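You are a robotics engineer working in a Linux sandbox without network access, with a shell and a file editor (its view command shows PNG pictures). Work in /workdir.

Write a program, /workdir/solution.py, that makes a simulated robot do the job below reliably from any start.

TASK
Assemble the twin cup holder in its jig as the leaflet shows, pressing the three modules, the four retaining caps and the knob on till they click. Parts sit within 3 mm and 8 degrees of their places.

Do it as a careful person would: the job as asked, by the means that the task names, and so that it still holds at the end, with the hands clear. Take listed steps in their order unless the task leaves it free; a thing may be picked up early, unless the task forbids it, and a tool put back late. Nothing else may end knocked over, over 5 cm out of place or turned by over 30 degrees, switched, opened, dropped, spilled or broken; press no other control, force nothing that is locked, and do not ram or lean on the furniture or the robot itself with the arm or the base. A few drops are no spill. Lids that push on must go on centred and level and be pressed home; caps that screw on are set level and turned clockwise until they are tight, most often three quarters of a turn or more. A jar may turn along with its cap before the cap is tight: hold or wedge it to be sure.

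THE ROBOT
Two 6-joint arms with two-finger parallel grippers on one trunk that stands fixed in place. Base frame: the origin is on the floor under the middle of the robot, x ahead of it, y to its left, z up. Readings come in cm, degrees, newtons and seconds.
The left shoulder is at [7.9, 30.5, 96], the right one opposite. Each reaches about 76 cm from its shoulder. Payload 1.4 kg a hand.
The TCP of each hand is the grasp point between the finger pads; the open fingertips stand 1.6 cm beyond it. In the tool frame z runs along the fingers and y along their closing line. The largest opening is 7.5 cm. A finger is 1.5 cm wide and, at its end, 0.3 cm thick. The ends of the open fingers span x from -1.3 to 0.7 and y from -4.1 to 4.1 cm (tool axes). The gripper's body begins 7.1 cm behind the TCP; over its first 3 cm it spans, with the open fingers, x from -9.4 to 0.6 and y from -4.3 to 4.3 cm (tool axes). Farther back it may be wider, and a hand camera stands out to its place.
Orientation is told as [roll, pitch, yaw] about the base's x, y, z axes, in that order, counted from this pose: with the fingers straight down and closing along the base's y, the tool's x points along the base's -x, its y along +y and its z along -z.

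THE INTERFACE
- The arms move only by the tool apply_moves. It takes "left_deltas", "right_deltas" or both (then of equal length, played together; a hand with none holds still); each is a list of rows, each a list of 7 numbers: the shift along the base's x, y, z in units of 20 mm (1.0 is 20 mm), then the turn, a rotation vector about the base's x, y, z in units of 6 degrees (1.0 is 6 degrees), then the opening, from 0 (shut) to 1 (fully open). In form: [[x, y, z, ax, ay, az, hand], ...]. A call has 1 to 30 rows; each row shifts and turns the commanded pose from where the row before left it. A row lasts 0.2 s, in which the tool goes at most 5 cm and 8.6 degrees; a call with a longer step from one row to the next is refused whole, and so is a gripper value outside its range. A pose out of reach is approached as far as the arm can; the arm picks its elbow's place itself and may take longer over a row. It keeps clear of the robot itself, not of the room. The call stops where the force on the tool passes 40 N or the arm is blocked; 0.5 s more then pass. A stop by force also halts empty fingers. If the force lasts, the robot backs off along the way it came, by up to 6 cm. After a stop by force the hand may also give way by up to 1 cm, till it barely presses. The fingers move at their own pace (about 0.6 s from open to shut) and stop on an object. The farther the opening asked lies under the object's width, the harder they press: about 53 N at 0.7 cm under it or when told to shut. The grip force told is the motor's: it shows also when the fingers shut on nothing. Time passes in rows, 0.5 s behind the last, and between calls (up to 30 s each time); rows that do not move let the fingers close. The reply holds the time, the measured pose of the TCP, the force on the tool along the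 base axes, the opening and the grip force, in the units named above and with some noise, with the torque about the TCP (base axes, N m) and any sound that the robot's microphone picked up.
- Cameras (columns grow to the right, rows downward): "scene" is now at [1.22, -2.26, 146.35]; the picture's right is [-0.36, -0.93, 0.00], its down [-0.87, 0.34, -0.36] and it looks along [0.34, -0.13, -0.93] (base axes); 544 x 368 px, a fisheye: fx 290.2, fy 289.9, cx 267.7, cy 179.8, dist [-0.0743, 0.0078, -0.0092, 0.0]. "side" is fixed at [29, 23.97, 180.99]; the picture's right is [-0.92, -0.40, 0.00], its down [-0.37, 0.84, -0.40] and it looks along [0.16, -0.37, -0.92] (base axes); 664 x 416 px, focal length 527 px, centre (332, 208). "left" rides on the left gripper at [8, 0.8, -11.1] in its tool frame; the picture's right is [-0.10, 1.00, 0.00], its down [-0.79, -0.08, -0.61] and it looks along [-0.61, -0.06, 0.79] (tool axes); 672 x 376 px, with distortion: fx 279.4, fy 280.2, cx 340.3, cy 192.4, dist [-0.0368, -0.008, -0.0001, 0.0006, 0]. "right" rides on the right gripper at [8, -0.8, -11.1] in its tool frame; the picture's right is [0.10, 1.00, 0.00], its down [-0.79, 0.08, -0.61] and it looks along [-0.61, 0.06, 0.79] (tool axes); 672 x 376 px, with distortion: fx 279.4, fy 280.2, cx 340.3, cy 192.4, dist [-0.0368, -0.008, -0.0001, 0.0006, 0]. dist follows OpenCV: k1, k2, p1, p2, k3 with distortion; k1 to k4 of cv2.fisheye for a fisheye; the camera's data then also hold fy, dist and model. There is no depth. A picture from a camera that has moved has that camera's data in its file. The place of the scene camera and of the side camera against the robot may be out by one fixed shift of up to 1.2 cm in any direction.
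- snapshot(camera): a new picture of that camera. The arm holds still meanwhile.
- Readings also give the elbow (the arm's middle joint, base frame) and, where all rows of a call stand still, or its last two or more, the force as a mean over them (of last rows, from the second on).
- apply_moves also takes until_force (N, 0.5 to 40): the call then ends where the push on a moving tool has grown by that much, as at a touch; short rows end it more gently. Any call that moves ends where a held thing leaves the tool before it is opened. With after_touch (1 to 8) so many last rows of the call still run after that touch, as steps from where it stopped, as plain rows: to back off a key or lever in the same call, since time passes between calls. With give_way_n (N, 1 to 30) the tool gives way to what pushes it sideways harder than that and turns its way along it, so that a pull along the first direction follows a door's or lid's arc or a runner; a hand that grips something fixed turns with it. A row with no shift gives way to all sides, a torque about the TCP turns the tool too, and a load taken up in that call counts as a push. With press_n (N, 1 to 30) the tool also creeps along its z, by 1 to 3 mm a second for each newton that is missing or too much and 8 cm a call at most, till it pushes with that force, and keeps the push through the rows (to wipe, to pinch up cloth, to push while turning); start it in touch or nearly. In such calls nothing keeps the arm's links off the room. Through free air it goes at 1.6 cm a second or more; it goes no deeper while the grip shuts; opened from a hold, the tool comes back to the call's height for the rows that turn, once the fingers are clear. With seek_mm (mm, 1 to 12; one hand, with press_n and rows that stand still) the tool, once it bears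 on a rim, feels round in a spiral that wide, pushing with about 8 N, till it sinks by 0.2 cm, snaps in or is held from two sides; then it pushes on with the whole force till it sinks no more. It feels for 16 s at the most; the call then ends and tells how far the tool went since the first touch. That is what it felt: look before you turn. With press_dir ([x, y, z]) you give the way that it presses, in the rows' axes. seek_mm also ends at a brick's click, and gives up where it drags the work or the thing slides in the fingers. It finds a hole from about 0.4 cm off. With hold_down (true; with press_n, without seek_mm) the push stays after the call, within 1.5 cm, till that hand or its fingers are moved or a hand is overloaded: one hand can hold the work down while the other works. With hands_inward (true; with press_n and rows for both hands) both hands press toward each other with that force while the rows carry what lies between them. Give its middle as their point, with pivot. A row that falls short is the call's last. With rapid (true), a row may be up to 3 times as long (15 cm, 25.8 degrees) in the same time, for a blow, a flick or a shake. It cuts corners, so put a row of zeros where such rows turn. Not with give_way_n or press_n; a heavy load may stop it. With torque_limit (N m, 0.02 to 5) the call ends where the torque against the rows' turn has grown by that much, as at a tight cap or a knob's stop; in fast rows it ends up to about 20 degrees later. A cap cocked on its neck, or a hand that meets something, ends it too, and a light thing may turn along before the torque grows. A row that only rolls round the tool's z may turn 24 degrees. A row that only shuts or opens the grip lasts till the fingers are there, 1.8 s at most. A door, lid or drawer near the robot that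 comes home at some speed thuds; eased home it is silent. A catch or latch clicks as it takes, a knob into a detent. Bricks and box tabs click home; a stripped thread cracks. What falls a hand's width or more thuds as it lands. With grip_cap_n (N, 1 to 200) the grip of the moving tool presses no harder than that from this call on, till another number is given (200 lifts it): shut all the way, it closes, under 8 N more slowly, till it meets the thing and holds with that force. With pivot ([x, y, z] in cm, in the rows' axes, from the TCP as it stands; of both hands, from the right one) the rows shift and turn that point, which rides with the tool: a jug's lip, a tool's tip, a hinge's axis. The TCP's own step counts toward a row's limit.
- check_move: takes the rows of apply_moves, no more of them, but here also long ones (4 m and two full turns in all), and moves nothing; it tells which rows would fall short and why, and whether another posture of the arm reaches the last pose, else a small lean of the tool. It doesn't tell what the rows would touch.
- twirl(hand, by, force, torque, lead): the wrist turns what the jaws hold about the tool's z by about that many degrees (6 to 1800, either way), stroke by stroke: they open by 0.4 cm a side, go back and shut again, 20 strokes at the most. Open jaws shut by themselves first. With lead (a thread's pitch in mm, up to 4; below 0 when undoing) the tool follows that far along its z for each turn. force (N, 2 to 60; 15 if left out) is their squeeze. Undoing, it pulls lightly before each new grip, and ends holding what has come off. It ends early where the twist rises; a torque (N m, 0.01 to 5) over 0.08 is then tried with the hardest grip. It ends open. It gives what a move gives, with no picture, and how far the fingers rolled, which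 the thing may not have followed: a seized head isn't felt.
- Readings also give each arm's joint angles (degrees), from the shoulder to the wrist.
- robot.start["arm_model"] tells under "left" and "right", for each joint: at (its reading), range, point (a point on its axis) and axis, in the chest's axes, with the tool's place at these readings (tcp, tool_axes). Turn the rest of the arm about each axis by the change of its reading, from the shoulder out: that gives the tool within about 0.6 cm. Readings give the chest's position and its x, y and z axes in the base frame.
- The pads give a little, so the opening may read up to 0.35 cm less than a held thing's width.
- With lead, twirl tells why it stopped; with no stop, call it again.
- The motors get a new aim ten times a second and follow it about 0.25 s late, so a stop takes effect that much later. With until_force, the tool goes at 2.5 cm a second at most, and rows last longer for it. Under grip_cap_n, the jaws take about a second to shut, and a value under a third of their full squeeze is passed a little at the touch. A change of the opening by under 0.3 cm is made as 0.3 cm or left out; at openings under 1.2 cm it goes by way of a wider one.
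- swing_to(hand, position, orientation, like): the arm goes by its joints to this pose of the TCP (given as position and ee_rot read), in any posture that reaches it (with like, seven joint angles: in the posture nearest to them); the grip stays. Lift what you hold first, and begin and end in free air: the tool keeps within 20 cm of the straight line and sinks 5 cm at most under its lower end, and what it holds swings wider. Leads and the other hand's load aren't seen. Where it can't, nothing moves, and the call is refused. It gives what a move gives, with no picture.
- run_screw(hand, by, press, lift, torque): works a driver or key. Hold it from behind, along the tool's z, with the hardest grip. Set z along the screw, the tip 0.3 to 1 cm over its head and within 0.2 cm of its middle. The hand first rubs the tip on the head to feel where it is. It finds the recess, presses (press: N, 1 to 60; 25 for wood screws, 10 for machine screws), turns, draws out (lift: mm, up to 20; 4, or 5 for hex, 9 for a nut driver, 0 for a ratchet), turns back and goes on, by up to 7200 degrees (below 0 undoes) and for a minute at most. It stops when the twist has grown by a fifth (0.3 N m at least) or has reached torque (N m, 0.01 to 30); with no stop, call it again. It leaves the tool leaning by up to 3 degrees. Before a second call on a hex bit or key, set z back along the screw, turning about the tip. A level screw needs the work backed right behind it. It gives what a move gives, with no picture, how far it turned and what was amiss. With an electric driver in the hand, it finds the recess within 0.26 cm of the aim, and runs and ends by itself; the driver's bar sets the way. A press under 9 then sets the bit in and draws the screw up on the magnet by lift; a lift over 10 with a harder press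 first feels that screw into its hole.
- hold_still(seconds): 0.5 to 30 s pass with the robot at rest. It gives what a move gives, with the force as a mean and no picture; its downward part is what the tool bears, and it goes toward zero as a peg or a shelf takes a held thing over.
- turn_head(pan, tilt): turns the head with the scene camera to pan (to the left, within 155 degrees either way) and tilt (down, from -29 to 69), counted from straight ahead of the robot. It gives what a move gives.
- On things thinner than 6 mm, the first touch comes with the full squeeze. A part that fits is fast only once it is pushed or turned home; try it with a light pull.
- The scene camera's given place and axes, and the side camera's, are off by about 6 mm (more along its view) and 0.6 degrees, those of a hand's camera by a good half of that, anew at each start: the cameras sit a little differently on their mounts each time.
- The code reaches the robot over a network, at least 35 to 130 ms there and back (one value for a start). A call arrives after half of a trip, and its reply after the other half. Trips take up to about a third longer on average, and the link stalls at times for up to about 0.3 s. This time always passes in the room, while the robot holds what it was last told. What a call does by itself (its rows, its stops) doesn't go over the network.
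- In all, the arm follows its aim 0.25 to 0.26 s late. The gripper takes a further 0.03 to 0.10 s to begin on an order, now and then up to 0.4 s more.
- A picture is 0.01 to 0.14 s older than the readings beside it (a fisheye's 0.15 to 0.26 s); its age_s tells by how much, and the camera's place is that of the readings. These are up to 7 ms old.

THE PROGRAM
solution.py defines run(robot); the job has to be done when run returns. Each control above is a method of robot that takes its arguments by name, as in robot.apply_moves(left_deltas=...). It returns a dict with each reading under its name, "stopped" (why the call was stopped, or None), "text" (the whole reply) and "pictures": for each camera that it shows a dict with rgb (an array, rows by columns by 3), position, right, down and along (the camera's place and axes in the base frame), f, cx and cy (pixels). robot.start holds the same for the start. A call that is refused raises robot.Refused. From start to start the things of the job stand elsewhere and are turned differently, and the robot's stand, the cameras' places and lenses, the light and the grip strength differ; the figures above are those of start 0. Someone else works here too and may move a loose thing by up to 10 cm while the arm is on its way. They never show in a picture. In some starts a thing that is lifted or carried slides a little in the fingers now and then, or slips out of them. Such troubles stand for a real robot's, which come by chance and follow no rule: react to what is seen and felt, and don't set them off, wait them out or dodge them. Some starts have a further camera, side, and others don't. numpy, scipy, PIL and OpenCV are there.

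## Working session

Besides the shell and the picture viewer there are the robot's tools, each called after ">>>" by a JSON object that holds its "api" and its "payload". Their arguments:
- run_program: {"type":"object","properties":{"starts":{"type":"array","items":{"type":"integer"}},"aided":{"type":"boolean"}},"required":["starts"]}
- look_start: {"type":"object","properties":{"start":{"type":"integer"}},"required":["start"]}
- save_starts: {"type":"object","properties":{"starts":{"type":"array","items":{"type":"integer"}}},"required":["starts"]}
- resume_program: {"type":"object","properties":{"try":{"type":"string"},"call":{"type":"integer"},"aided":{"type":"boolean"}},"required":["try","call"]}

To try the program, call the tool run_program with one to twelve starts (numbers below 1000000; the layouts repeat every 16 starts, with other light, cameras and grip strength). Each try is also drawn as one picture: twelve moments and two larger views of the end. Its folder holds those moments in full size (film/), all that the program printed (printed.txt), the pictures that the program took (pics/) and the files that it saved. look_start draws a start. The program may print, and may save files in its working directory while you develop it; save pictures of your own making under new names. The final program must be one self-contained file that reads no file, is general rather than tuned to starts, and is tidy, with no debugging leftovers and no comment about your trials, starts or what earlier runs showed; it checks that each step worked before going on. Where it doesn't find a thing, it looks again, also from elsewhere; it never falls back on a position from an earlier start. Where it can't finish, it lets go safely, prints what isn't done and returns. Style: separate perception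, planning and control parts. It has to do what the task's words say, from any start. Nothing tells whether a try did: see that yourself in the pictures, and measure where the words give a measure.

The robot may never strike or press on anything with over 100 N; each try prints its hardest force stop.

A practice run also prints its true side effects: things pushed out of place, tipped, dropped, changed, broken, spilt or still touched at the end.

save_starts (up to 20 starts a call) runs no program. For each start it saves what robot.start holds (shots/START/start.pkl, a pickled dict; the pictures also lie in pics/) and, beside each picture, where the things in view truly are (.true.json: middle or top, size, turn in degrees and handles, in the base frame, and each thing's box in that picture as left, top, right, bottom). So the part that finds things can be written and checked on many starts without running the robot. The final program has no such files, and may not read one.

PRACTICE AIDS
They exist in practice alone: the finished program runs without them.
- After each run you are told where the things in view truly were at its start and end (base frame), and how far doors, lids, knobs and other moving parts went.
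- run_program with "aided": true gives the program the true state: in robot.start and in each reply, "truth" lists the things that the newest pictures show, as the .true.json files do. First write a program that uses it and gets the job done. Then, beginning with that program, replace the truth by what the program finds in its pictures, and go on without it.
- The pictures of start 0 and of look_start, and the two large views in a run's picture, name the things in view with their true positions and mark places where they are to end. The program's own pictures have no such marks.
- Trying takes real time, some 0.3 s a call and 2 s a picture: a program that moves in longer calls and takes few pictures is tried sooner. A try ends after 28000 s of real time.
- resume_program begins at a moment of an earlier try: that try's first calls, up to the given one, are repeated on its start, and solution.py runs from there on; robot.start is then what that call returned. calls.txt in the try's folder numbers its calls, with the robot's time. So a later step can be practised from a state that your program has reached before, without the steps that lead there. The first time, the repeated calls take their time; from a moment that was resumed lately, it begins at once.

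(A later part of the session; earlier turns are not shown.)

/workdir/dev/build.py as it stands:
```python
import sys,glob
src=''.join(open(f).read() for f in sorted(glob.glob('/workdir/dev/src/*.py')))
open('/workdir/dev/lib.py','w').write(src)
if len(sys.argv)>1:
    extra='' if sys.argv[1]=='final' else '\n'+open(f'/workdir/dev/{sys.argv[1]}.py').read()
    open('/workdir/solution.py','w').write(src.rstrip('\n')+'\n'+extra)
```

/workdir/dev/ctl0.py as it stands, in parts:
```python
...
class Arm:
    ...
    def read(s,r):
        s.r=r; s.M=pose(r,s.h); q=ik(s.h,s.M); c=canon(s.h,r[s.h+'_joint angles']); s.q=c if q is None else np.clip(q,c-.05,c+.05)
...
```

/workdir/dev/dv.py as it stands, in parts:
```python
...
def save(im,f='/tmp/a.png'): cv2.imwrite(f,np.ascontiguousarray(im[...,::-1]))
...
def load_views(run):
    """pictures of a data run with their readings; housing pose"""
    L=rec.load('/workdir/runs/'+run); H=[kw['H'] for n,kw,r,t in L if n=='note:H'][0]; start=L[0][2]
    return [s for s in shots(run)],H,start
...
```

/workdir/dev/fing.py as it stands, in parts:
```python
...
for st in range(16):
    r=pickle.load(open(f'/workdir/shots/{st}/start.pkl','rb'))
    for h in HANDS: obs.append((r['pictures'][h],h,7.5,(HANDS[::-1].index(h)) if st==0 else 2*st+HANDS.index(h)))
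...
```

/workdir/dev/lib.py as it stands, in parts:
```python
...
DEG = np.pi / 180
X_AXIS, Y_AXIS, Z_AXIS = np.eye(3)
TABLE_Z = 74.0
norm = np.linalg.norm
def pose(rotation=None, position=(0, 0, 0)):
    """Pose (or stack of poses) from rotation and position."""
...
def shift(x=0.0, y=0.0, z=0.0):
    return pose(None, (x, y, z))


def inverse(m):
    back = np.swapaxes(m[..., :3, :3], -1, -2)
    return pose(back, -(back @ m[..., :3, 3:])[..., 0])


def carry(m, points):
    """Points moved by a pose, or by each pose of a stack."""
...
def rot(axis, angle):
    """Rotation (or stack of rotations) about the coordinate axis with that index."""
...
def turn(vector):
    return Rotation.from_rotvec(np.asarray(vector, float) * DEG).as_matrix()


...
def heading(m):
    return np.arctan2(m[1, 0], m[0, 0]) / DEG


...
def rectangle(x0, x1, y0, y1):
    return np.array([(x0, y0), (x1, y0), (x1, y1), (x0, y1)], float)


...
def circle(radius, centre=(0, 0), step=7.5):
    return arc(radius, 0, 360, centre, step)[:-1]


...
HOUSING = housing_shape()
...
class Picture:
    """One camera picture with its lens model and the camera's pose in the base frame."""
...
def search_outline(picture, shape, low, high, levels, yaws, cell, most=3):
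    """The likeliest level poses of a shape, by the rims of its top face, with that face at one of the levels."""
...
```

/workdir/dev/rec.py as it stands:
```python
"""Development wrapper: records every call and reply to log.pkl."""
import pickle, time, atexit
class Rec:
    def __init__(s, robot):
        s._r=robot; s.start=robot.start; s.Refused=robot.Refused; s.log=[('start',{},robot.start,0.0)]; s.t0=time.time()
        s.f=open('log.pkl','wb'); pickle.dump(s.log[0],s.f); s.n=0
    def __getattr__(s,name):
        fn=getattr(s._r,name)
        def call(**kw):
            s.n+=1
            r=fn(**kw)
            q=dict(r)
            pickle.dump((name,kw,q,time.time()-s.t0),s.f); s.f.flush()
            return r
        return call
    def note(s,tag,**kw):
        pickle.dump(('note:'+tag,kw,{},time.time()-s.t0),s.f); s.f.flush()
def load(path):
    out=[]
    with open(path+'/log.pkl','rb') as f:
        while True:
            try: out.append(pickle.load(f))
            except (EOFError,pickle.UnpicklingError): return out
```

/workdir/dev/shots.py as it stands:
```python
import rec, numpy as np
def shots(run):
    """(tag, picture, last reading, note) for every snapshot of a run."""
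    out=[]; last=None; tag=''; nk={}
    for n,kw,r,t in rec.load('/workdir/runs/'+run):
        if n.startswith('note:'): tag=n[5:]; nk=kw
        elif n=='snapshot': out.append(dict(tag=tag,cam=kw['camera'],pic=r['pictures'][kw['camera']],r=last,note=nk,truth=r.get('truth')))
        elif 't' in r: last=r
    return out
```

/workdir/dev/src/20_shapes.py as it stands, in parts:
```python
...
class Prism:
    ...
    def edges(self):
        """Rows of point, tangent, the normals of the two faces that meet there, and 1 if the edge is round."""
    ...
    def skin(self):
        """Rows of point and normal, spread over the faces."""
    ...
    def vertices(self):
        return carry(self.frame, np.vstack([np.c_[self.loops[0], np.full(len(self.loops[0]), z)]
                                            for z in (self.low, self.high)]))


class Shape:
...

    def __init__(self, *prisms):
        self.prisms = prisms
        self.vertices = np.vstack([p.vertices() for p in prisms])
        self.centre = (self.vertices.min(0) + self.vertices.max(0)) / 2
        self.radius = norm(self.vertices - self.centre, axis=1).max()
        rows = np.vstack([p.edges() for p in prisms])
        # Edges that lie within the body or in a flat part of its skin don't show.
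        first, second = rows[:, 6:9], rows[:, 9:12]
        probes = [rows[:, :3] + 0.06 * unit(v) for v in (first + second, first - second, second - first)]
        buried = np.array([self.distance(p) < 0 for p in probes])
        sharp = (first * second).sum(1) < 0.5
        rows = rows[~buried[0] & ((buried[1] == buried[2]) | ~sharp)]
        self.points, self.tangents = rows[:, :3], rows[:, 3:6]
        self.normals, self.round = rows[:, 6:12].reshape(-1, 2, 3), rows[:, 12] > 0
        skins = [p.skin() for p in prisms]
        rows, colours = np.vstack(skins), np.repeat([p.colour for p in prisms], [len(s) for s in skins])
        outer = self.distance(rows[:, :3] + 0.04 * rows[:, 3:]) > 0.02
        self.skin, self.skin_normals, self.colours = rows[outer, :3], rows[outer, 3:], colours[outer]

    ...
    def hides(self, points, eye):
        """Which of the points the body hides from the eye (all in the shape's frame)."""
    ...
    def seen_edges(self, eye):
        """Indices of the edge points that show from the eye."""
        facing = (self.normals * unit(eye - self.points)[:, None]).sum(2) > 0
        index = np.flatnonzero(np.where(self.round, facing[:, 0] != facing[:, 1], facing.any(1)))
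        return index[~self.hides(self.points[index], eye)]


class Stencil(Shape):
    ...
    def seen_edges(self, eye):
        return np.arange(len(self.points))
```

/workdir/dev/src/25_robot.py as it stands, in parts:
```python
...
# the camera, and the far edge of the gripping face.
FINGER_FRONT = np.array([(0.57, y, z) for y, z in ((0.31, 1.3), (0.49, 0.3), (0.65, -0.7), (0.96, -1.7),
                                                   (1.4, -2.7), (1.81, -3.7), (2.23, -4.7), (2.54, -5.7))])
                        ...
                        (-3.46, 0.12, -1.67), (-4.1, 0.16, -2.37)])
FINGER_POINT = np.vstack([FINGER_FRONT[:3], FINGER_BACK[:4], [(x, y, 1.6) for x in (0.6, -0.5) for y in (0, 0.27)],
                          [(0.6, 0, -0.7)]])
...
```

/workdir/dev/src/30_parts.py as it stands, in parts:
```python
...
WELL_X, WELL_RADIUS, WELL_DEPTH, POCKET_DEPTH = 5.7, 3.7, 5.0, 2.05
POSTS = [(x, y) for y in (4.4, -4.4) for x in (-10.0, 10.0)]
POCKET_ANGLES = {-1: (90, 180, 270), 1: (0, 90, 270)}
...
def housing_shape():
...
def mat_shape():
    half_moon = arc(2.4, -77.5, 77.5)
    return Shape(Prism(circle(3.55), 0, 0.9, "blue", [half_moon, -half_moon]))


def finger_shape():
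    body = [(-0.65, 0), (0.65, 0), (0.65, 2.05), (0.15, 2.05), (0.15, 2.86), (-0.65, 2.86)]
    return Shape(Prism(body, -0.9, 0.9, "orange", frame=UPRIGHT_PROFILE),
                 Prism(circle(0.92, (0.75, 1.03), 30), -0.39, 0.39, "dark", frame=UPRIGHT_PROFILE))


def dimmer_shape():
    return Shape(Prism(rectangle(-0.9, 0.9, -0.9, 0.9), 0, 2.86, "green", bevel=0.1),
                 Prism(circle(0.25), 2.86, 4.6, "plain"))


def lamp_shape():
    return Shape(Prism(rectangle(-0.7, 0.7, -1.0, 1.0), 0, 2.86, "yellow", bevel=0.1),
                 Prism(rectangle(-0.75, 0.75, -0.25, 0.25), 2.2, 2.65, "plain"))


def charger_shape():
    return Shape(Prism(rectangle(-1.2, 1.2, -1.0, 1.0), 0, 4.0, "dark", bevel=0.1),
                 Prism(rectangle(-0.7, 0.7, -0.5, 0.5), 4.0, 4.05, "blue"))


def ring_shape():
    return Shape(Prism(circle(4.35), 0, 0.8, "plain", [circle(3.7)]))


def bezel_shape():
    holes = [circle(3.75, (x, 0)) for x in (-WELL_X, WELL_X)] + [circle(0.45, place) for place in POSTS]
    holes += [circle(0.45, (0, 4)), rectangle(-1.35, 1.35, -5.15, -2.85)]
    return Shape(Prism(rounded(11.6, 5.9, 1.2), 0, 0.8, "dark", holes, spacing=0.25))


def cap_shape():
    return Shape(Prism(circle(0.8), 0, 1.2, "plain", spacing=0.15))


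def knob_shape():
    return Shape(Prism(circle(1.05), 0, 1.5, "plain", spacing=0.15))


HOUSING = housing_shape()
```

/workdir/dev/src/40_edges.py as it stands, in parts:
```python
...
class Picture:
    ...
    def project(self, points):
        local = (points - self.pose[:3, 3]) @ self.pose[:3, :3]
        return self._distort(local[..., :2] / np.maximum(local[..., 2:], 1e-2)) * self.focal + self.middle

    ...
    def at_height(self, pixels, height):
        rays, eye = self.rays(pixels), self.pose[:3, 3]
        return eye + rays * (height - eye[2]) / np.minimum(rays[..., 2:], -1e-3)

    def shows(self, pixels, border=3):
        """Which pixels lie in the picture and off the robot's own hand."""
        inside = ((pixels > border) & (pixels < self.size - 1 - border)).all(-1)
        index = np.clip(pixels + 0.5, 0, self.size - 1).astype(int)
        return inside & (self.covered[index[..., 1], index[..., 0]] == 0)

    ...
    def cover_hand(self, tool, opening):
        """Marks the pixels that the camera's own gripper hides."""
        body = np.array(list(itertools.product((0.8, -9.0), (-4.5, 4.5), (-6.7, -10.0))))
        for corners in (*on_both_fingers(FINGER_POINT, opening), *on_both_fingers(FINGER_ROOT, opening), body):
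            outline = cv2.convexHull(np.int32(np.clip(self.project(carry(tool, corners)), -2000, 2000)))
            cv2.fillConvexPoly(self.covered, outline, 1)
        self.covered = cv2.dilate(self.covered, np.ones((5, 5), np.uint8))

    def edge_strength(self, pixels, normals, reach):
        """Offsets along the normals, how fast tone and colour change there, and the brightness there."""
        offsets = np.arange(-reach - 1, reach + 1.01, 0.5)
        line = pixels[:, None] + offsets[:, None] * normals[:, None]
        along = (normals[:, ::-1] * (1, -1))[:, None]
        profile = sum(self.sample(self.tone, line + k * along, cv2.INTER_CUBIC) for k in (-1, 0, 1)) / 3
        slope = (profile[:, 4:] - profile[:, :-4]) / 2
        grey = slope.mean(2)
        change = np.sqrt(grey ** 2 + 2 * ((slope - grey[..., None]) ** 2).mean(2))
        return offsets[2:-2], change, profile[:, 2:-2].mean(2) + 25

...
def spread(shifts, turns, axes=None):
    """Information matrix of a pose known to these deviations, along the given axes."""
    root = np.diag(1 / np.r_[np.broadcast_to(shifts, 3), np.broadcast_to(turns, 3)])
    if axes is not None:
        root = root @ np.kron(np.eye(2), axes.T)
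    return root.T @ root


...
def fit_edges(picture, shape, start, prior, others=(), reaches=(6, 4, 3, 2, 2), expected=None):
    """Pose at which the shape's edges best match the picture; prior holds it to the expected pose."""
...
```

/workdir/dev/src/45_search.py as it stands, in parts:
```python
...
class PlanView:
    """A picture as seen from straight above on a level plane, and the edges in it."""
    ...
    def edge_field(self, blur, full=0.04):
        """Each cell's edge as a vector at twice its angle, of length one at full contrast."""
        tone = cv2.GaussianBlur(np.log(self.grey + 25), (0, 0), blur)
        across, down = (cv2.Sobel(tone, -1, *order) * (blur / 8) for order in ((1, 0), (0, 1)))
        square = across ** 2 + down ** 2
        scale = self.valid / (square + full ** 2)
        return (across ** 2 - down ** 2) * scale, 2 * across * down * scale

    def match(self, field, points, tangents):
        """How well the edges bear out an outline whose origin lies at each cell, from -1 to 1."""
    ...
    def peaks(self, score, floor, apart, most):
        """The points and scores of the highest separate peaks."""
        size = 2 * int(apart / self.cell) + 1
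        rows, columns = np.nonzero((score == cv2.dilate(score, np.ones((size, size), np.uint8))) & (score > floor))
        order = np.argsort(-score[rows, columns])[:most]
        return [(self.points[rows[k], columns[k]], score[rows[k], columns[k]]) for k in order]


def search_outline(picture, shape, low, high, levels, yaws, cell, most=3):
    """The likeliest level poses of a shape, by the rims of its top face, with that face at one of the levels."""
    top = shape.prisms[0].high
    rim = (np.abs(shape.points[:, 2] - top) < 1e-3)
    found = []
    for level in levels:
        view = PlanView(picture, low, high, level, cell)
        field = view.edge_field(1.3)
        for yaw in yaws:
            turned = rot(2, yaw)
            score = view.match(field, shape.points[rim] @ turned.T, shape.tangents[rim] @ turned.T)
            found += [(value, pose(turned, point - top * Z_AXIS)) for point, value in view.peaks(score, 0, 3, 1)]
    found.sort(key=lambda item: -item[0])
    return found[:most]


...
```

View /tmp/a.png

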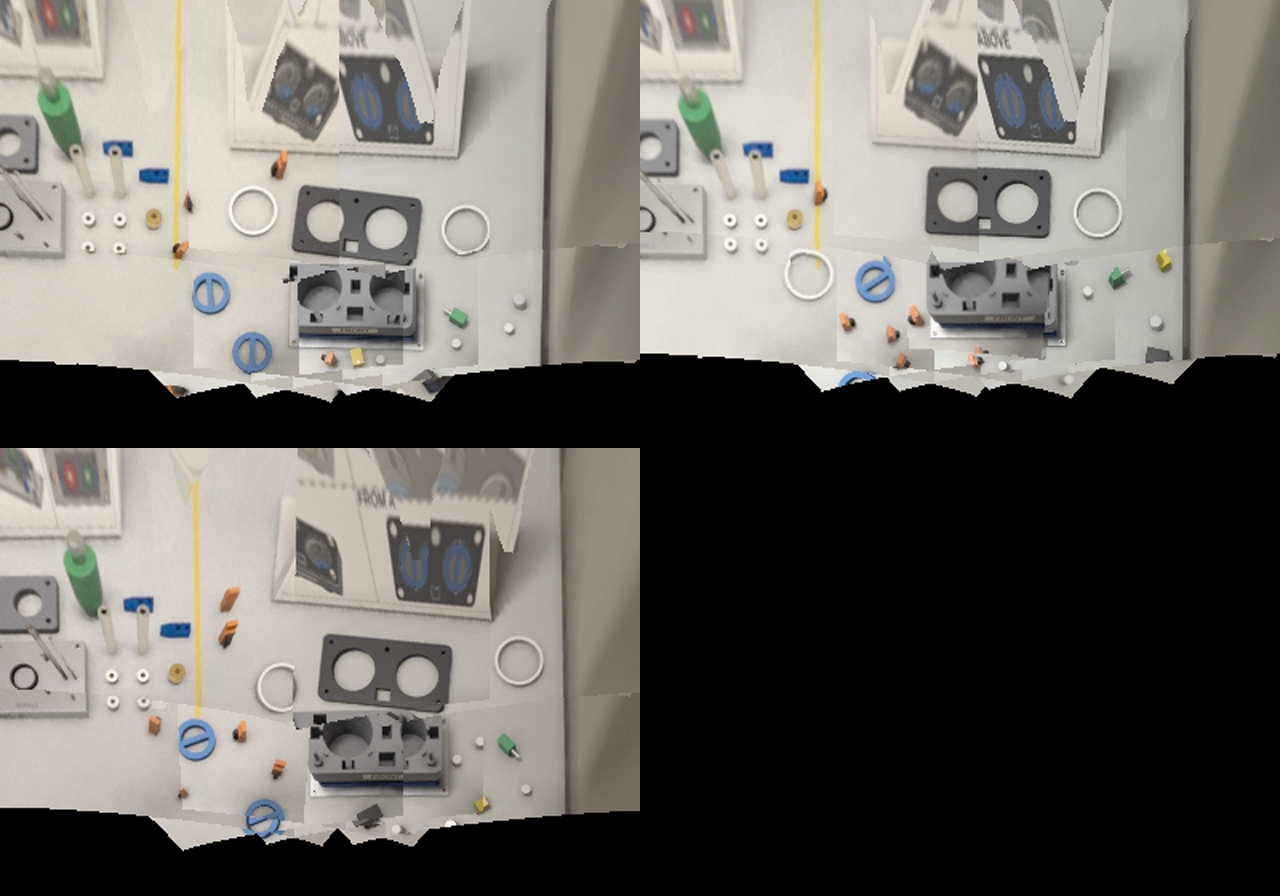

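```bash
cd /workdir/dev; python - <<'EOF'
s=open('src/25_robot.py').read()
a=s.index('FINGER_FRONT = '); b=s.index('FINGER_POINT = ')
s=s[:a]+'''FINGER_FRONT = np.array([(0.62, y, z) for y, z in ((0.31, 1.2), (0.49, 0.2), (0.65, -0.8), (0.96, -1.8),
                                                   (1.4, -2.8), (1.81, -3.8), (2.23, -4.8), (2.54, -5.8))])
FINGER_BACK = np.array([(-0.71, 0, 1.19), (-1.24, 0, 0.59), (-1.75, 0, 0.01), (-2.65, 0.07, -0.93),
                        (-3.41, 0.12, -1.78), (-4.05, 0.16, -2.49)])
'''+s[b:]
open('src/25_robot.py','w').write(s)
EOF
python build.py; cat > t.py <<'EOF'
from dv import *
import json,glob
LAY={}
im=np.full((800,1100,3),255,'u1'); C=dict(mat=(0,0,255),ring=(150,150,150),finger=(255,120,0),bezel=(0,0,0),charger=(0,0,0),lamp=(220,200,0),dimmer=(0,170,0),knob=(255,0,255),cap=(0,200,200))
def kind(n):
    for k in ('knob','mat','ring','finger','bezel','charger','lamp','dimmer','cap'):
        if k in n: return k
for st in range(16):
    r=pickle.load(open(f'/workdir/shots/{st}/start.pkl','rb')); T={}
    for f in glob.glob(f'/workdir/shots/{st}/**/*.true.json',recursive=True):
        j=json.load(open(f)); j=j if isinstance(j,list) else j.get('things',j)
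        for t in j: T[t['name'],tuple(t['centre'])]=t
    p=Picture(r['pictures']['side']); F=search_outline(p,HOUSING,(40,-35),(58,10),[80.4],np.arange(-98,-81,2),.3)
    p2=Picture(r['pictures']['scene']); F2=search_outline(p2,HOUSING,(40,-35),(58,10),[80.4],np.arange(-98,-81,2),.3)
    H=max(F[0],F2[0],key=lambda f:f[0])[1]; LAY[st]=(H,[(kind(t['name']),t['centre'],t['yaw'],t['size']) for t in T.values()])
    print(st,H[:2,3],round(heading(H)),round(F[0][0],2),round(F2[0][0],2),len(T),end=' ; ')
    for k,c,y,sz in LAY[st][1]:
        u=(int(650-(c[1]-H[1,3])*12),int(520-(c[0]-H[0,3])*12)); cv2.circle(im,u,dict(mat=9,ring=11,bezel=12).get(k,5),C[k],2 if k in('mat','ring','bezel') else -1); cv2.putText(im,str(st),(u[0]+6,u[1]),0,.35,(90,90,90))
for a in range(-50,40,10): cv2.line(im,(650+a*12,0),(650+a*12,799),(210,210,210)); cv2.putText(im,str(a),(650+a*12,12),0,.4,(0,0,0))
for a in range(-20,41,10): cv2.line(im,(0,520-a*12),(1099,520-a*12),(210,210,210)); cv2.putText(im,str(a),(2,520-a*12),0,.4,(0,0,0))
cv2.rectangle(im,(650-139,520-71),(650+139,520+71),(0,0,0)); save(im); pickle.dump(LAY,open('lay.pkl','wb'))
EOF
time python t.py
```

```text
0 [ 51.4 -17.3] -90 0.66 0.6 16 ; 1 [49.6 -6.5] -88 0.6 0.17 16 ; 2 [49.6 -7.7] -90 0.63 0.62 16 ; 3 [ 50.5 -14.3] -90 0.59 0.45 16 ; 4 [50.2 -5.6] -92 0.45 0.49 16 ; 5 [ 49.6 -12.5] -90 0.67 0.6 16 ; 6 [ 49.6 -12.5] -90 0.64 0.56 16 ; 7 [ 51.1 -13.1] -90 0.5 0.38 16 ; 8 [ 50.8 -13.4] -90 0.7 0.6 16 ; 9 [ 49.6 -13.7] -90 0.66 0.41 16 ; 10 [ 50.2 -23. ] -88 0.49 0.34 16 ; 11 [ 51.4 -13.1] -90 0.66 0.32 16 ; 12 [ 49.9 -11.6] -90 0.65 0.6 16 ; 13 [ 51.1 -13.7] -90 0.67 0.33 16 ; 14 [50.2 -7.4] -90 0.68 0.63 16 ; 15 [ 49.3 -11.6] -90 0.64 0.58 16 ; 
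real	0m1.447s
user	0m1.526s
sys	0m0.072s
```

View /tmp/a.png

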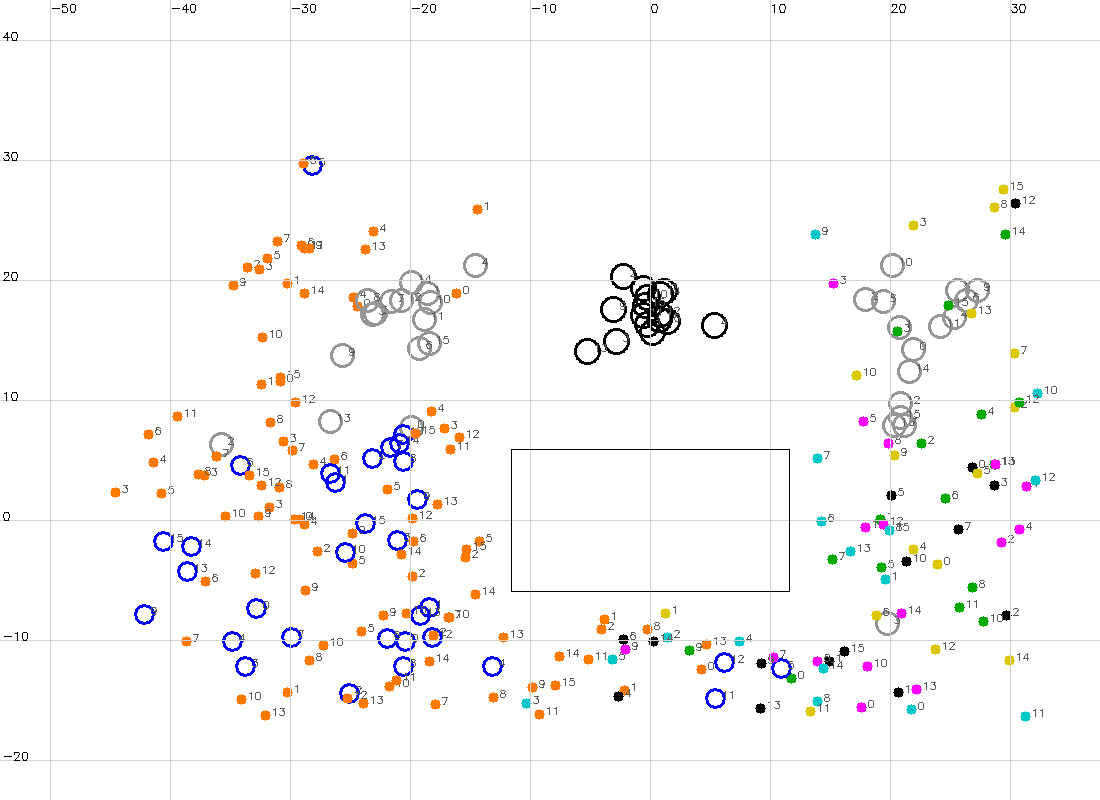

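```bash
cd /workdir/dev
python - <<'EOF'
s=open('src/30_parts.py').read()
s=s.replace('''HOUSING = housing_shape()
''','''@dataclass(eq=False)
class Kind:
    """A kind of part: its shape, its places in the housing, how it can lie and where it can be gripped."""
    name: str
    shape: Shape
    places: list
    folds: int          # its symmetry about z; 0 if it is round
    downs: list         # the directions in its frame that point down when it lies stably, upright first
    grips: list         # (closing direction, width, points between the pads), one for each class of like faces
    clicks: bool = False

    def __post_init__(self):
        self.colour, self.height = self.shape.prisms[0].colour, self.shape.vertices[:, 2].max()
        self.symmetries = pose(rot(2, np.arange(0, 360, 360 / (self.folds or 24))))
        self.rests = []
        for down in self.downs:
            axis = np.cross(down, -Z_AXIS)
            lying = turn(90 * axis if axis.any() else 180 * X_AXIS * (down[2] > 0))
            middle = lying @ self.shape.centre
            self.rests.append(pose(lying, (-middle[0], -middle[1], TABLE_Z - (self.shape.vertices @ lying[2]).min())))

    def lying(self, rest, yaw, place):
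        """Its pose on the table in one of its rests, with its middle over a place."""
        return pose(rot(2, yaw), (place[0], place[1], 0)) @ self.rests[rest]


def kinds_of_parts():
    """The kinds of parts by name, in the order of the leaflet."""
    x, y, z = np.eye(3)
    pockets = [pose(rot(2, angle), (side * WELL_X, 0, -POCKET_DEPTH)) @ pose(rot(2, 180), (4.75, 0, 0))
               for side, angles in POCKET_ANGLES.items() for angle in angles]
    webs = [(rot(2, angle) @ x, 2.15, [(WELL_X, 0, 0.55) + rot(2, angle) @ x * 4.825]) for angle in (-90, 0, 90)]
    kinds = [
        Kind("mat", mat_shape(), [shift(s * WELL_X, 0, -WELL_DEPTH) for s in (-1, 1)], 2, [-z],
             [(x, 1.04, [(0, 0, 0.6)])] + [(rot(2, a) @ x, 1.15, [rot(2, a) @ (2.97, 0, 0.6)]) for a in (-45, 0, 45)]),
        Kind("grip finger", finger_shape(), pockets, 1, [-z, -x, y, -y, z],
             [(y, 1.8, [(-0.15, 0, 2.3), (0, 0, 1.7), (0, 0, 1.0)]), (x, 0.8, [(-0.25, 0, 2.65)])]),
        Kind("dimmer", dimmer_shape(), [shift(0, 4, -POCKET_DEPTH)], 4, [-z, x],
             [(x, 1.8, [(0, 0, 2.4), (0, 0, 1.8), (0, 0, 1.0)])], True),
        Kind("lamp", lamp_shape(), [shift(0, 0, -POCKET_DEPTH)], 2, [-z, x, y, z],
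             [(axis, width, [(0, 0, 2.4), (0, 0, 1.7), (0, 0, 0.9)]) for axis, width in ((x, 1.4), (y, 2.0))], True),
        Kind("charger", charger_shape(), [shift(0, -4, -POCKET_DEPTH)], 2, [-z, y, x, z],
             [(axis, width, [(0, 0, 3.1), (0, 0, 2.2), (0, 0, 1.0)]) for axis, width in ((x, 2.4), (y, 2.0))], True),
        Kind("ring", ring_shape(), [shift(s * WELL_X) for s in (-1, 1)], 0, [-z], [(x, 0.65, [(4.025, 0, 0.6)])]),
        Kind("bezel", bezel_shape(), [shift(z=0.8)], 1, [-z],
             [(x, 3.9, [(0, 0, 0.55)])] + webs + [(a * (-1, 1, 1), w, [p[0] * (-1, 1, 1)]) for a, w, p in webs]),
        Kind("cap", cap_shape(), [shift(*place, 1.6) for place in POSTS], 0, [-z, z, x],
             [(x, 1.6, [(0, 0, 0.8)])], True),
        Kind("knob", knob_shape(), [shift(0, 4, 1.7)], 0, [-z, z, x], [(x, 2.1, [(0, 0, 0.9)])], True)]
    return {kind.name: kind for kind in kinds}


HOUSING = housing_shape()
KINDS = kinds_of_parts()


''')
open('src/30_parts.py','w').write(s)
EOF
cat > src/47_finding.py <<'EOF'
# ======================================================================================
# Perception: finding the parts
# ======================================================================================

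HUES = {"orange": (5, 36), "yellow": (40, 68), "green": (100, 170), "blue": (190, 240)}
COLOURS = ["plain", "dark", *HUES]


def colour_map(picture):
    """Each pixel's index in COLOURS, judged against the light table."""
    tone = cv2.GaussianBlur(picture.tone, (0, 0), 0.7)
    few = tone[::4, ::4].reshape(-1, 3)
    grey = few.mean(1)
    white = np.median(few[(np.ptp(few, axis=1) < 0.35 * grey) & (grey >= np.median(grey))], 0)
    hue, saturation, value = cv2.split(cv2.cvtColor(tone * (white.mean() / white), cv2.COLOR_RGB2HSV))
    around = cv2.morphologyEx(cv2.resize(value, None, fx=0.25, fy=0.25, interpolation=cv2.INTER_AREA),
                              cv2.MORPH_CLOSE, np.ones((25, 25), np.uint8))
    colours = (value < 0.52 * cv2.resize(around, value.shape[::-1])).astype(np.uint8)
    vivid = (saturation > 0.33) & (saturation * value > 22)
    for name, (low, high) in HUES.items():
        colours[vivid & (hue > low) & (hue < high)] = COLOURS.index(name)
    return colours


@dataclass(eq=False)
class Sighting:
    kind: Kind
    fit: Fit
    score: float
    distance: float
    margin: float = 1.0     # by how much it beats the best unlike pose

    @property
    def middle(self):
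        return carry(self.fit.pose, self.kind.shape.centre)


class Finder:
    """Finds parts in one picture. Hiders are (shape, pose) pairs that may stand in the way."""

    def __init__(self, picture, hiders=()):
        self.picture, self.hiders, self.eye = picture, list(hiders), picture.pose[:3, 3]
        self.colours = colour_map(picture)

    def _skin_in_view(self, shape, poses):
        """For a stack of poses: the pixels of the skin points, the area each shows, and the colour there."""
        points = carry(poses, shape.skin)
        toward = self.eye - points
        depth = -toward @ self.picture.pose[:3, 2]
        facing = np.maximum((shape.skin_normals @ np.swapaxes(poses[..., :3, :3], -1, -2) * toward).sum(-1), 0)
        area = facing * (shape.prisms[0].spacing * self.picture.focal[0]) ** 2 / np.maximum(depth, 1) ** 3
        pixels = self.picture.project(points)
        index = np.clip(pixels + 0.5, 0, self.picture.size - 1).astype(int)
        return pixels, area * self.picture.shows(pixels, 1), self.colours[index[..., 1], index[..., 0]]

    @staticmethod
    def _agreement(shape, area, seen):
        """The share of the main colour's area that shows it, and a bonus or malus for the other colours."""
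        main = shape.prisms[0].colour
        shares = []
        for colour in dict.fromkeys(p.colour for p in shape.prisms):
            own = area * (shape.colours == colour)
            right = seen == COLOURS.index(colour) if colour in (main, "blue", "dark") else seen != COLOURS.index(main)
            if colour == main == "plain":
                right = seen <= 1
            shares.append(((own * right).sum(-1) / np.maximum(own.sum(-1), 1e-6), own.sum(-1) / (area.sum(-1) + 1e-6)))
        return shares[0][0], sum((share - 0.7) * np.minimum(12 * part, 0.5) for share, part in shares[1:])

    def judge(self, kind, start, prior, reaches=(5, 3, 2, 2), expected=None):
        """Fits the part from a pose, and scores it by its edges and its colours (from 0 to about 1)."""
        shape = kind.shape
        near = [(other, there) for other, there in self.hiders
                if segment_gap(there[:3, 3], self.eye, start[:3, 3]) < other.radius + shape.radius + 1]
        fit = fit_edges(self.picture, shape, start, prior, near, reaches, expected)
        _, area, seen = self._skin_in_view(shape, fit.pose)
        facing = np.flatnonzero(area > 0)
        for other, there in [(shape, fit.pose), *near]:
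            into = inverse(there)
            area[facing[other.hides(carry(into @ fit.pose, shape.skin[facing]), carry(into, self.eye))]] = 0
        share, bonus = self._agreement(shape, area, seen)
        in_view = min(1.0, fit.count / (0.6 * len(shape.seen_edges(carry(inverse(fit.pose), self.eye))) + 1))
        score = (fit.support * share + 0.5 * bonus) * in_view
        return Sighting(kind, fit, score, norm(carry(fit.pose, shape.centre) - self.eye))

    def on_table(self, kind, starts, doubt=0.25):
        """The best fit among poses on the table, with its margin over those that lie another way."""
        found = sorted((self.judge(kind, start, spread((1, 1, doubt), (0.7, 0.7, 12))) for start in starts),
                       key=lambda s: -s.score)
        unlike = [s for s in found if turn_between(kind, s.fit.pose, found[0].fit.pose) > 25]
        found[0].margin = found[0].score - unlike[0].score if unlike else 1.0
        return found[0]

    def _poses_for_blob(self, kind, pixels, rests, most=6):
        """The poses on the table at which the part best covers a blob of its colour."""
        shape, centre, poses = kind.shape, pixels.mean(0), []
        main = shape.colours == kind.colour
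        for rest in rests:
            height = carry(kind.rests[rest], shape.centre)[2]
            place = self.picture.at_height(centre, height)
            yaws = np.arange(0, 360 / (kind.folds if kind.downs[rest][2] else 1), 15.0)
            stack = kind.lying(rest, yaws, place)
            shown, area, _ = self._skin_in_view(shape, stack)
            middles = (shown * (area * main)[..., None]).sum(1) / ((area * main).sum(1, keepdims=True) + 1e-6)
            stack[:, :3, 3] += place - self.picture.at_height(middles, height)
            poses.append(stack)
        poses = np.concatenate(poses)
        _, area, seen = self._skin_in_view(shape, poses)
        share, bonus = self._agreement(shape, area, seen)
        size = (area * main).sum(1)
        scores = share * size / np.maximum(size + len(pixels) - share * size, size) + 0.5 * bonus
        chosen = []
        for k in np.argsort(-scores):
            if len(chosen) < most and scores[k] > 0.35 and all(turn_between(kind, poses[k], c) > 25 for c in chosen):
                chosen.append(poses[k])
        return chosen

    def _by_colour(self, kind, low, high, rests):
        mask = (self.colours == COLOURS.index(kind.colour)) & (self.picture.covered == 0)
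        if kind.colour == "dark":
            mask &= ~self.picture.shadow_of(self.hiders)
        _, labels, stats, centres = cv2.connectedComponentsWithStats(
            cv2.morphologyEx(mask.astype(np.uint8), cv2.MORPH_OPEN, np.ones((2, 2), np.uint8), anchor=(0, 0)))
        places = self.picture.at_height(centres, TABLE_Z + 1.2)
        depth = (places - self.eye) @ self.picture.pose[:3, 2]
        usual = len(kind.shape.skin) / 4 * (kind.shape.prisms[0].spacing * self.picture.focal[0]) ** 2
        sizes = stats[:, cv2.CC_STAT_AREA] / (usual * norm(places - self.eye, axis=1) / depth ** 3)
        for k in np.flatnonzero((places[:, :2] > low).all(1) & (places[:, :2] < high).all(1)
                                & (sizes > 0.25) & (sizes < 3.5)):
            pixels = np.argwhere(labels == k)[:, ::-1].astype(float)
            pieces = [pixels]
            if sizes[k] > 1.2 and len(kind.places) > 1:
                along = (pixels - pixels.mean(0)) @ np.linalg.svd(pixels - pixels.mean(0), False)[2][0]
                pieces += [pixels[along < 0], pixels[along >= 0]]
            yield from filter(None, (self._poses_for_blob(kind, piece, rests) for piece in pieces))

    def _by_outline(self, kind, low, high):
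        top = kind.shape.prisms[0].high
        rim = np.abs(kind.shape.points[:, 2] - top) < 1e-3
        small = kind.shape.radius < 2
        view = PlanView(self.picture, low, high, TABLE_Z + top, 0.13 if small else 0.25)
        field = view.edge_field(1.2, 0.012 if kind.colour == "plain" else 0.04)
        yaws = np.arange(0, 180, 15 if kind.shape.radius < 6 else 4) if kind.folds else [0]
        scores = np.array([view.match(field, kind.shape.points[rim] @ rot(2, yaw).T,
                                      kind.shape.tangents[rim] @ rot(2, yaw).T) for yaw in yaws])
        for cell in view.peaks(scores.max(0), 0.3 if small else 0.22, 1.2 if small else 3, 2 * len(kind.places) + 6):
            yaw = yaws[scores[:, cell[0], cell[1]].argmax()]
            yield [kind.lying(0, yaw + half, view.points[cell]) for half in ((0, 180) if kind.folds == 1 else (0,))]

    def find(self, kind, low, high, tumbled=False, doubt=0.25):
        """Sightings of a kind on the table, between two corners; tumbled ones may lie any way."""
        if kind.colour == "plain" or kind.shape.radius > 3:
            candidates = self._by_outline(kind, low, high)
        else:
            usual = [1] if kind.clicks else []
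            candidates = self._by_colour(kind, low, high, range(len(kind.rests)) if tumbled else [0, *usual])
        found = []
        for sighting in sorted((self.on_table(kind, starts, doubt) for starts in candidates), key=lambda s: -s.score):
            if sighting.score > 0.3 and all(norm(sighting.middle - s.middle) > 1.3 for s in found):
                found.append(sighting)
        return found


def segment_gap(point, start, end):
    along = np.clip((point - start) @ (end - start) / ((end - start) @ (end - start)), 0, 1)
    return norm(start + along * (end - start) - point)


def turn_between(kind, a, b):
    """The angle between two poses of a part, its symmetry allowed for."""
    traces = np.einsum("sij,ij->s", a[:3, :3] @ kind.symmetries[:, :3, :3], b[:3, :3])
    return np.arccos(np.clip((traces.max() - 1) / 2, -1, 1)) / DEG


EOF
python - <<'EOF'
s=open('/workdir/dev/src/45_search.py').read()
s=s.replace('''        """The points and scores of the highest separate peaks."""''','''        """The cells of the highest separate peaks."""''')
s=s.replace('''        return [(self.points[rows[k], columns[k]], score[rows[k], columns[k]]) for k in order]''','''        return list(zip(rows[order], columns[order]))''')
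s=s.replace('''            found += [(value, pose(turned, point - top * Z_AXIS)) for point, value in view.peaks(score, 0, 3, 1)]''','''            found += [(score[k], pose(turned, view.points[k] - top * Z_AXIS)) for k in view.peaks(score, 0, 3, 1)]''')
open('/workdir/dev/src/45_search.py','w').write(s)
s=open('/workdir/dev/src/40_edges.py').read()
s=s.replace('''    def edge_strength(self''','''    def shadow_of(self, bodies):
        """The pixels that the (shape, pose) pairs fill, holes and all."""
        filled = np.zeros_like(self.covered)
        for shape, where in bodies:
            for prism in shape.prisms:
                corners = carry(where, prism.vertices())
                ahead = corners[(corners - self.pose[:3, 3]) @ self.pose[:3, 2] > 1]
                if len(ahead):
                    cv2.fillConvexPoly(filled, cv2.convexHull(np.int32(np.clip(self.project(ahead), -2000, 2000))), 1)
        return filled > 0

    def edge_strength(self''')
open('/workdir/dev/src/40_edges.py','w').write(s)
s=open('/workdir/dev/src/20_shapes.py').read()
s=s.replace('''        self.prisms = prisms
        self.vertices = np.vstack([p.vertices() for p in prisms])
        self.centre = (self.vertices.min(0) + self.vertices.max(0)) / 2
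        self.radius = norm(self.vertices - self.centre, axis=1).max()
        rows = np.vstack([p.edges() for p in prisms])
''','''        self.prisms = prisms
        self.vertices = np.vstack([p.vertices() for p in prisms])
        self.centre = (self.vertices.min(0) + self.vertices.max(0)) / 2
        self.radius = norm(self.vertices - self.centre, axis=1).max()
        self._sample()

    def _sample(self):
        prisms = self.prisms
        rows = np.vstack([p.edges() for p in prisms])
''')
s=s.replace('''    def __init__(self, *prisms):
        self.prisms = prisms
        rows = prisms[0].edges()
        rows = rows[rows[:, 11] > 0.9]
        self.points, self.tangents = rows[:, :3], rows[:, 3:6]
        self.vertices = np.vstack([p.vertices() for p in prisms])
''','''    def _sample(self):
        rows = self.prisms[0].edges()
        rows = rows[rows[:, 11] > 0.9]
        self.points, self.tangents = rows[:, :3], rows[:, 3:6]
''')
open('/workdir/dev/src/20_shapes.py','w').write(s)
EOF
python build.py; cat >> dv.py <<'EOF'
def kind_of(n):
    for k in ('knob','mat','ring','finger','bezel','charger','lamp','dimmer','cap'):
        if k in n: return 'grip finger' if k=='finger' else k
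def pic_of(v,key='pose'):
    p=Picture(v['pic'],v[key]); p.cover_hand(v[key]@inverse(v['model'])@v['tool'],v['width']); return p
EOF
cat > t.py <<'EOF'
from dv import *
D=pickle.load(open('d008.pkl','rb')); ALL=[]; tm={}
for (st,h),(V,H,val,truth) in D.items():
    for i,v in enumerate(V):
        if v['tag']=='house' and i%3: continue
        p=pic_of(v); F=Finder(p,[(HOUSING,H)]); e=p.pose[:3,3]
        for k in KINDS.values():
            t=time.time(); S=F.find(k,np.maximum(e[:2]-40,(30,-50)),np.minimum(e[:2]+45,(83,38)),doubt=.5); tm[k.name]=tm.get(k.name,0)+time.time()-t
            for s in S: ALL.append((st,h,i,k.name,s.fit.pose,s.middle,s.score,s.distance,s.margin,s.fit.support))
        tm['n']=tm.get('n',0)+1
print({k:round(v/tm['n'],3) for k,v in tm.items()}); pickle.dump(ALL,open('/tmp/all.pkl','wb'))
for st in (1,2,6):
    print('start',st)
    for k in KINDS:
        A=sorted([a for a in ALL if a[0]==st and a[3]==k],key=lambda a:-a[6]); C=[]
        for a in A:
            for c in C:
                if norm(c[0][5]-a[5])<1.5: c.append(a); break
            else: C.append([a])
        print(' ',k,' '.join(f'({c[0][5][0]:.0f},{c[0][5][1]:.0f}) {c[0][6]:.2f}x{len(c)}'+(f'/{sum(turn_between(KINDS[k],a[4],c[0][4])>20 for a in c)}' if KINDS[k].folds else '') for c in C[:len(KINDS[k].places)+3]))
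EOF
time python t.py
```

```text
{'mat': 0.389, 'grip finger': 0.2, 'dimmer': 0.055, 'lamp': 0.064, 'charger': 0.132, 'ring': 0.318, 'bezel': 1.491, 'cap': 0.229, 'knob': 0.165, 'n': 1.0}
start 1
  mat (42,11) 0.87x6/0 (53,18) 0.44x10/0
  grip finger (62,25) 0.93x11/1 (41,-3) 0.92x11/0 (70,22) 0.88x11/0 (76,6) 0.85x12/1 (41,-5) 0.77x2/0 (35,-5) 0.77x3/0 (77,4) 0.67x2/0 (72,22) 0.57x1/0
  dimmer (49,-27) 0.77x12/2 (48,-29) 0.63x4/0
  lamp (41,-9) 0.97x11/0
  charger (37,-23) 0.90x10/6 (30,1) 0.47x1/0 (62,-19) 0.41x1/0 (71,-3) 0.38x1/0
  ring (69,11) 0.97x15 (68,10) 0.95x4 (65,-29) 0.93x24 (67,-31) 0.81x2 (65,-15) 0.67x11
  bezel (67,-10) 0.66x23/1 (67,-7) 0.61x2/1 (65,-7) 0.43x2/0 (72,-14) 0.40x1/0
  cap (44,-28) 0.93x19 (47,-39) 0.92x11 (41,-13) 0.92x12 (35,-16) 0.88x7 (47,-37) 0.77x7 (82,-16) 0.73x6 (62,-7) 0.71x2
  knob (61,35) 0.85x7 (51,-39) 0.85x8 (66,35) 0.81x11 (41,-13) 0.66x3
start 2
  mat (55,14) 0.88x8/0 (36,16) 0.37x2/0
  grip finger (40,9) 0.97x6/0 (41,-7) 0.95x6/0 (48,19) 0.94x8/0 (45,11) 0.92x8/0 (41,-5) 0.90x5/2 (47,6) 0.86x9/1 (72,25) 0.76x8/0 (47,21) 0.51x1/0
  dimmer (56,-32) 0.76x10/0 (55,-31) 0.48x3/0
  lamp (59,-40) 0.91x11/0
  charger (42,-39) 0.89x8/5 (66,-16) 0.49x1/0 (73,3) 0.41x1/0
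  ring (56,26) 0.97x9 (68,-28) 0.93x16 (70,-27) 0.90x3 (70,-29) 0.67x1 (70,-13) 0.56x10
  bezel (70,-7) 0.80x26/2 (76,-13) 0.50x7/2 (64,-13) 0.40x4/3 (77,-12) 0.39x1/0
  cap (36,-27) 0.97x6 (40,-11) 0.95x12 (37,-21) 0.91x8 (54,-26) 0.89x9 (83,-17) 0.74x4 (66,-17) 0.68x2 (71,2) 0.67x1
  knob (48,-39) 0.94x6 (66,35) 0.78x8 (61,35) 0.76x9 (70,1) 0.70x1
start 6
  mat (40,10) 0.78x1/0 (53,21) 0.75x6/0 (39,8) 0.51x3/0
  grip finger (48,6) 0.94x9/0 (57,30) 0.89x7/0 (44,24) 0.87x7/0 (54,13) 0.87x7/0 (48,8) 0.85x3/0 (73,16) 0.85x6/0 (54,14) 0.83x4/1 (73,18) 0.81x3/0 (77,16) 0.81x1/0
  dimmer (52,-38) 0.78x14/0
  lamp (42,-32) 0.90x14/0 (63,21) 0.35x1/0
  charger (39,-11) 0.83x12/4 (64,-25) 0.67x2/0 (67,-25) 0.47x3/0 (39,-10) 0.37x1/0
  ring (68,-39) 0.96x12 (63,6) 0.93x14 (65,7) 0.77x3 (66,-9) 0.67x9 (65,-20) 0.64x10
  bezel (66,-14) 0.63x22/4 (61,-9) 0.39x6/3 (64,-13) 0.37x1/0 (59,-20) 0.36x4/1
  cap (37,-19) 0.94x10 (53,-33) 0.92x17 (45,-42) 0.91x13 (54,-32) 0.89x1 (50,-27) 0.88x9 (37,-17) 0.85x2 (81,-5) 0.76x3
  knob (38,-27) 0.85x11 (65,36) 0.79x5 (65,31) 0.73x9 (60,36) 0.71x2
real	4m44.989s
user	4m34.922s
sys	0m1.082s
```

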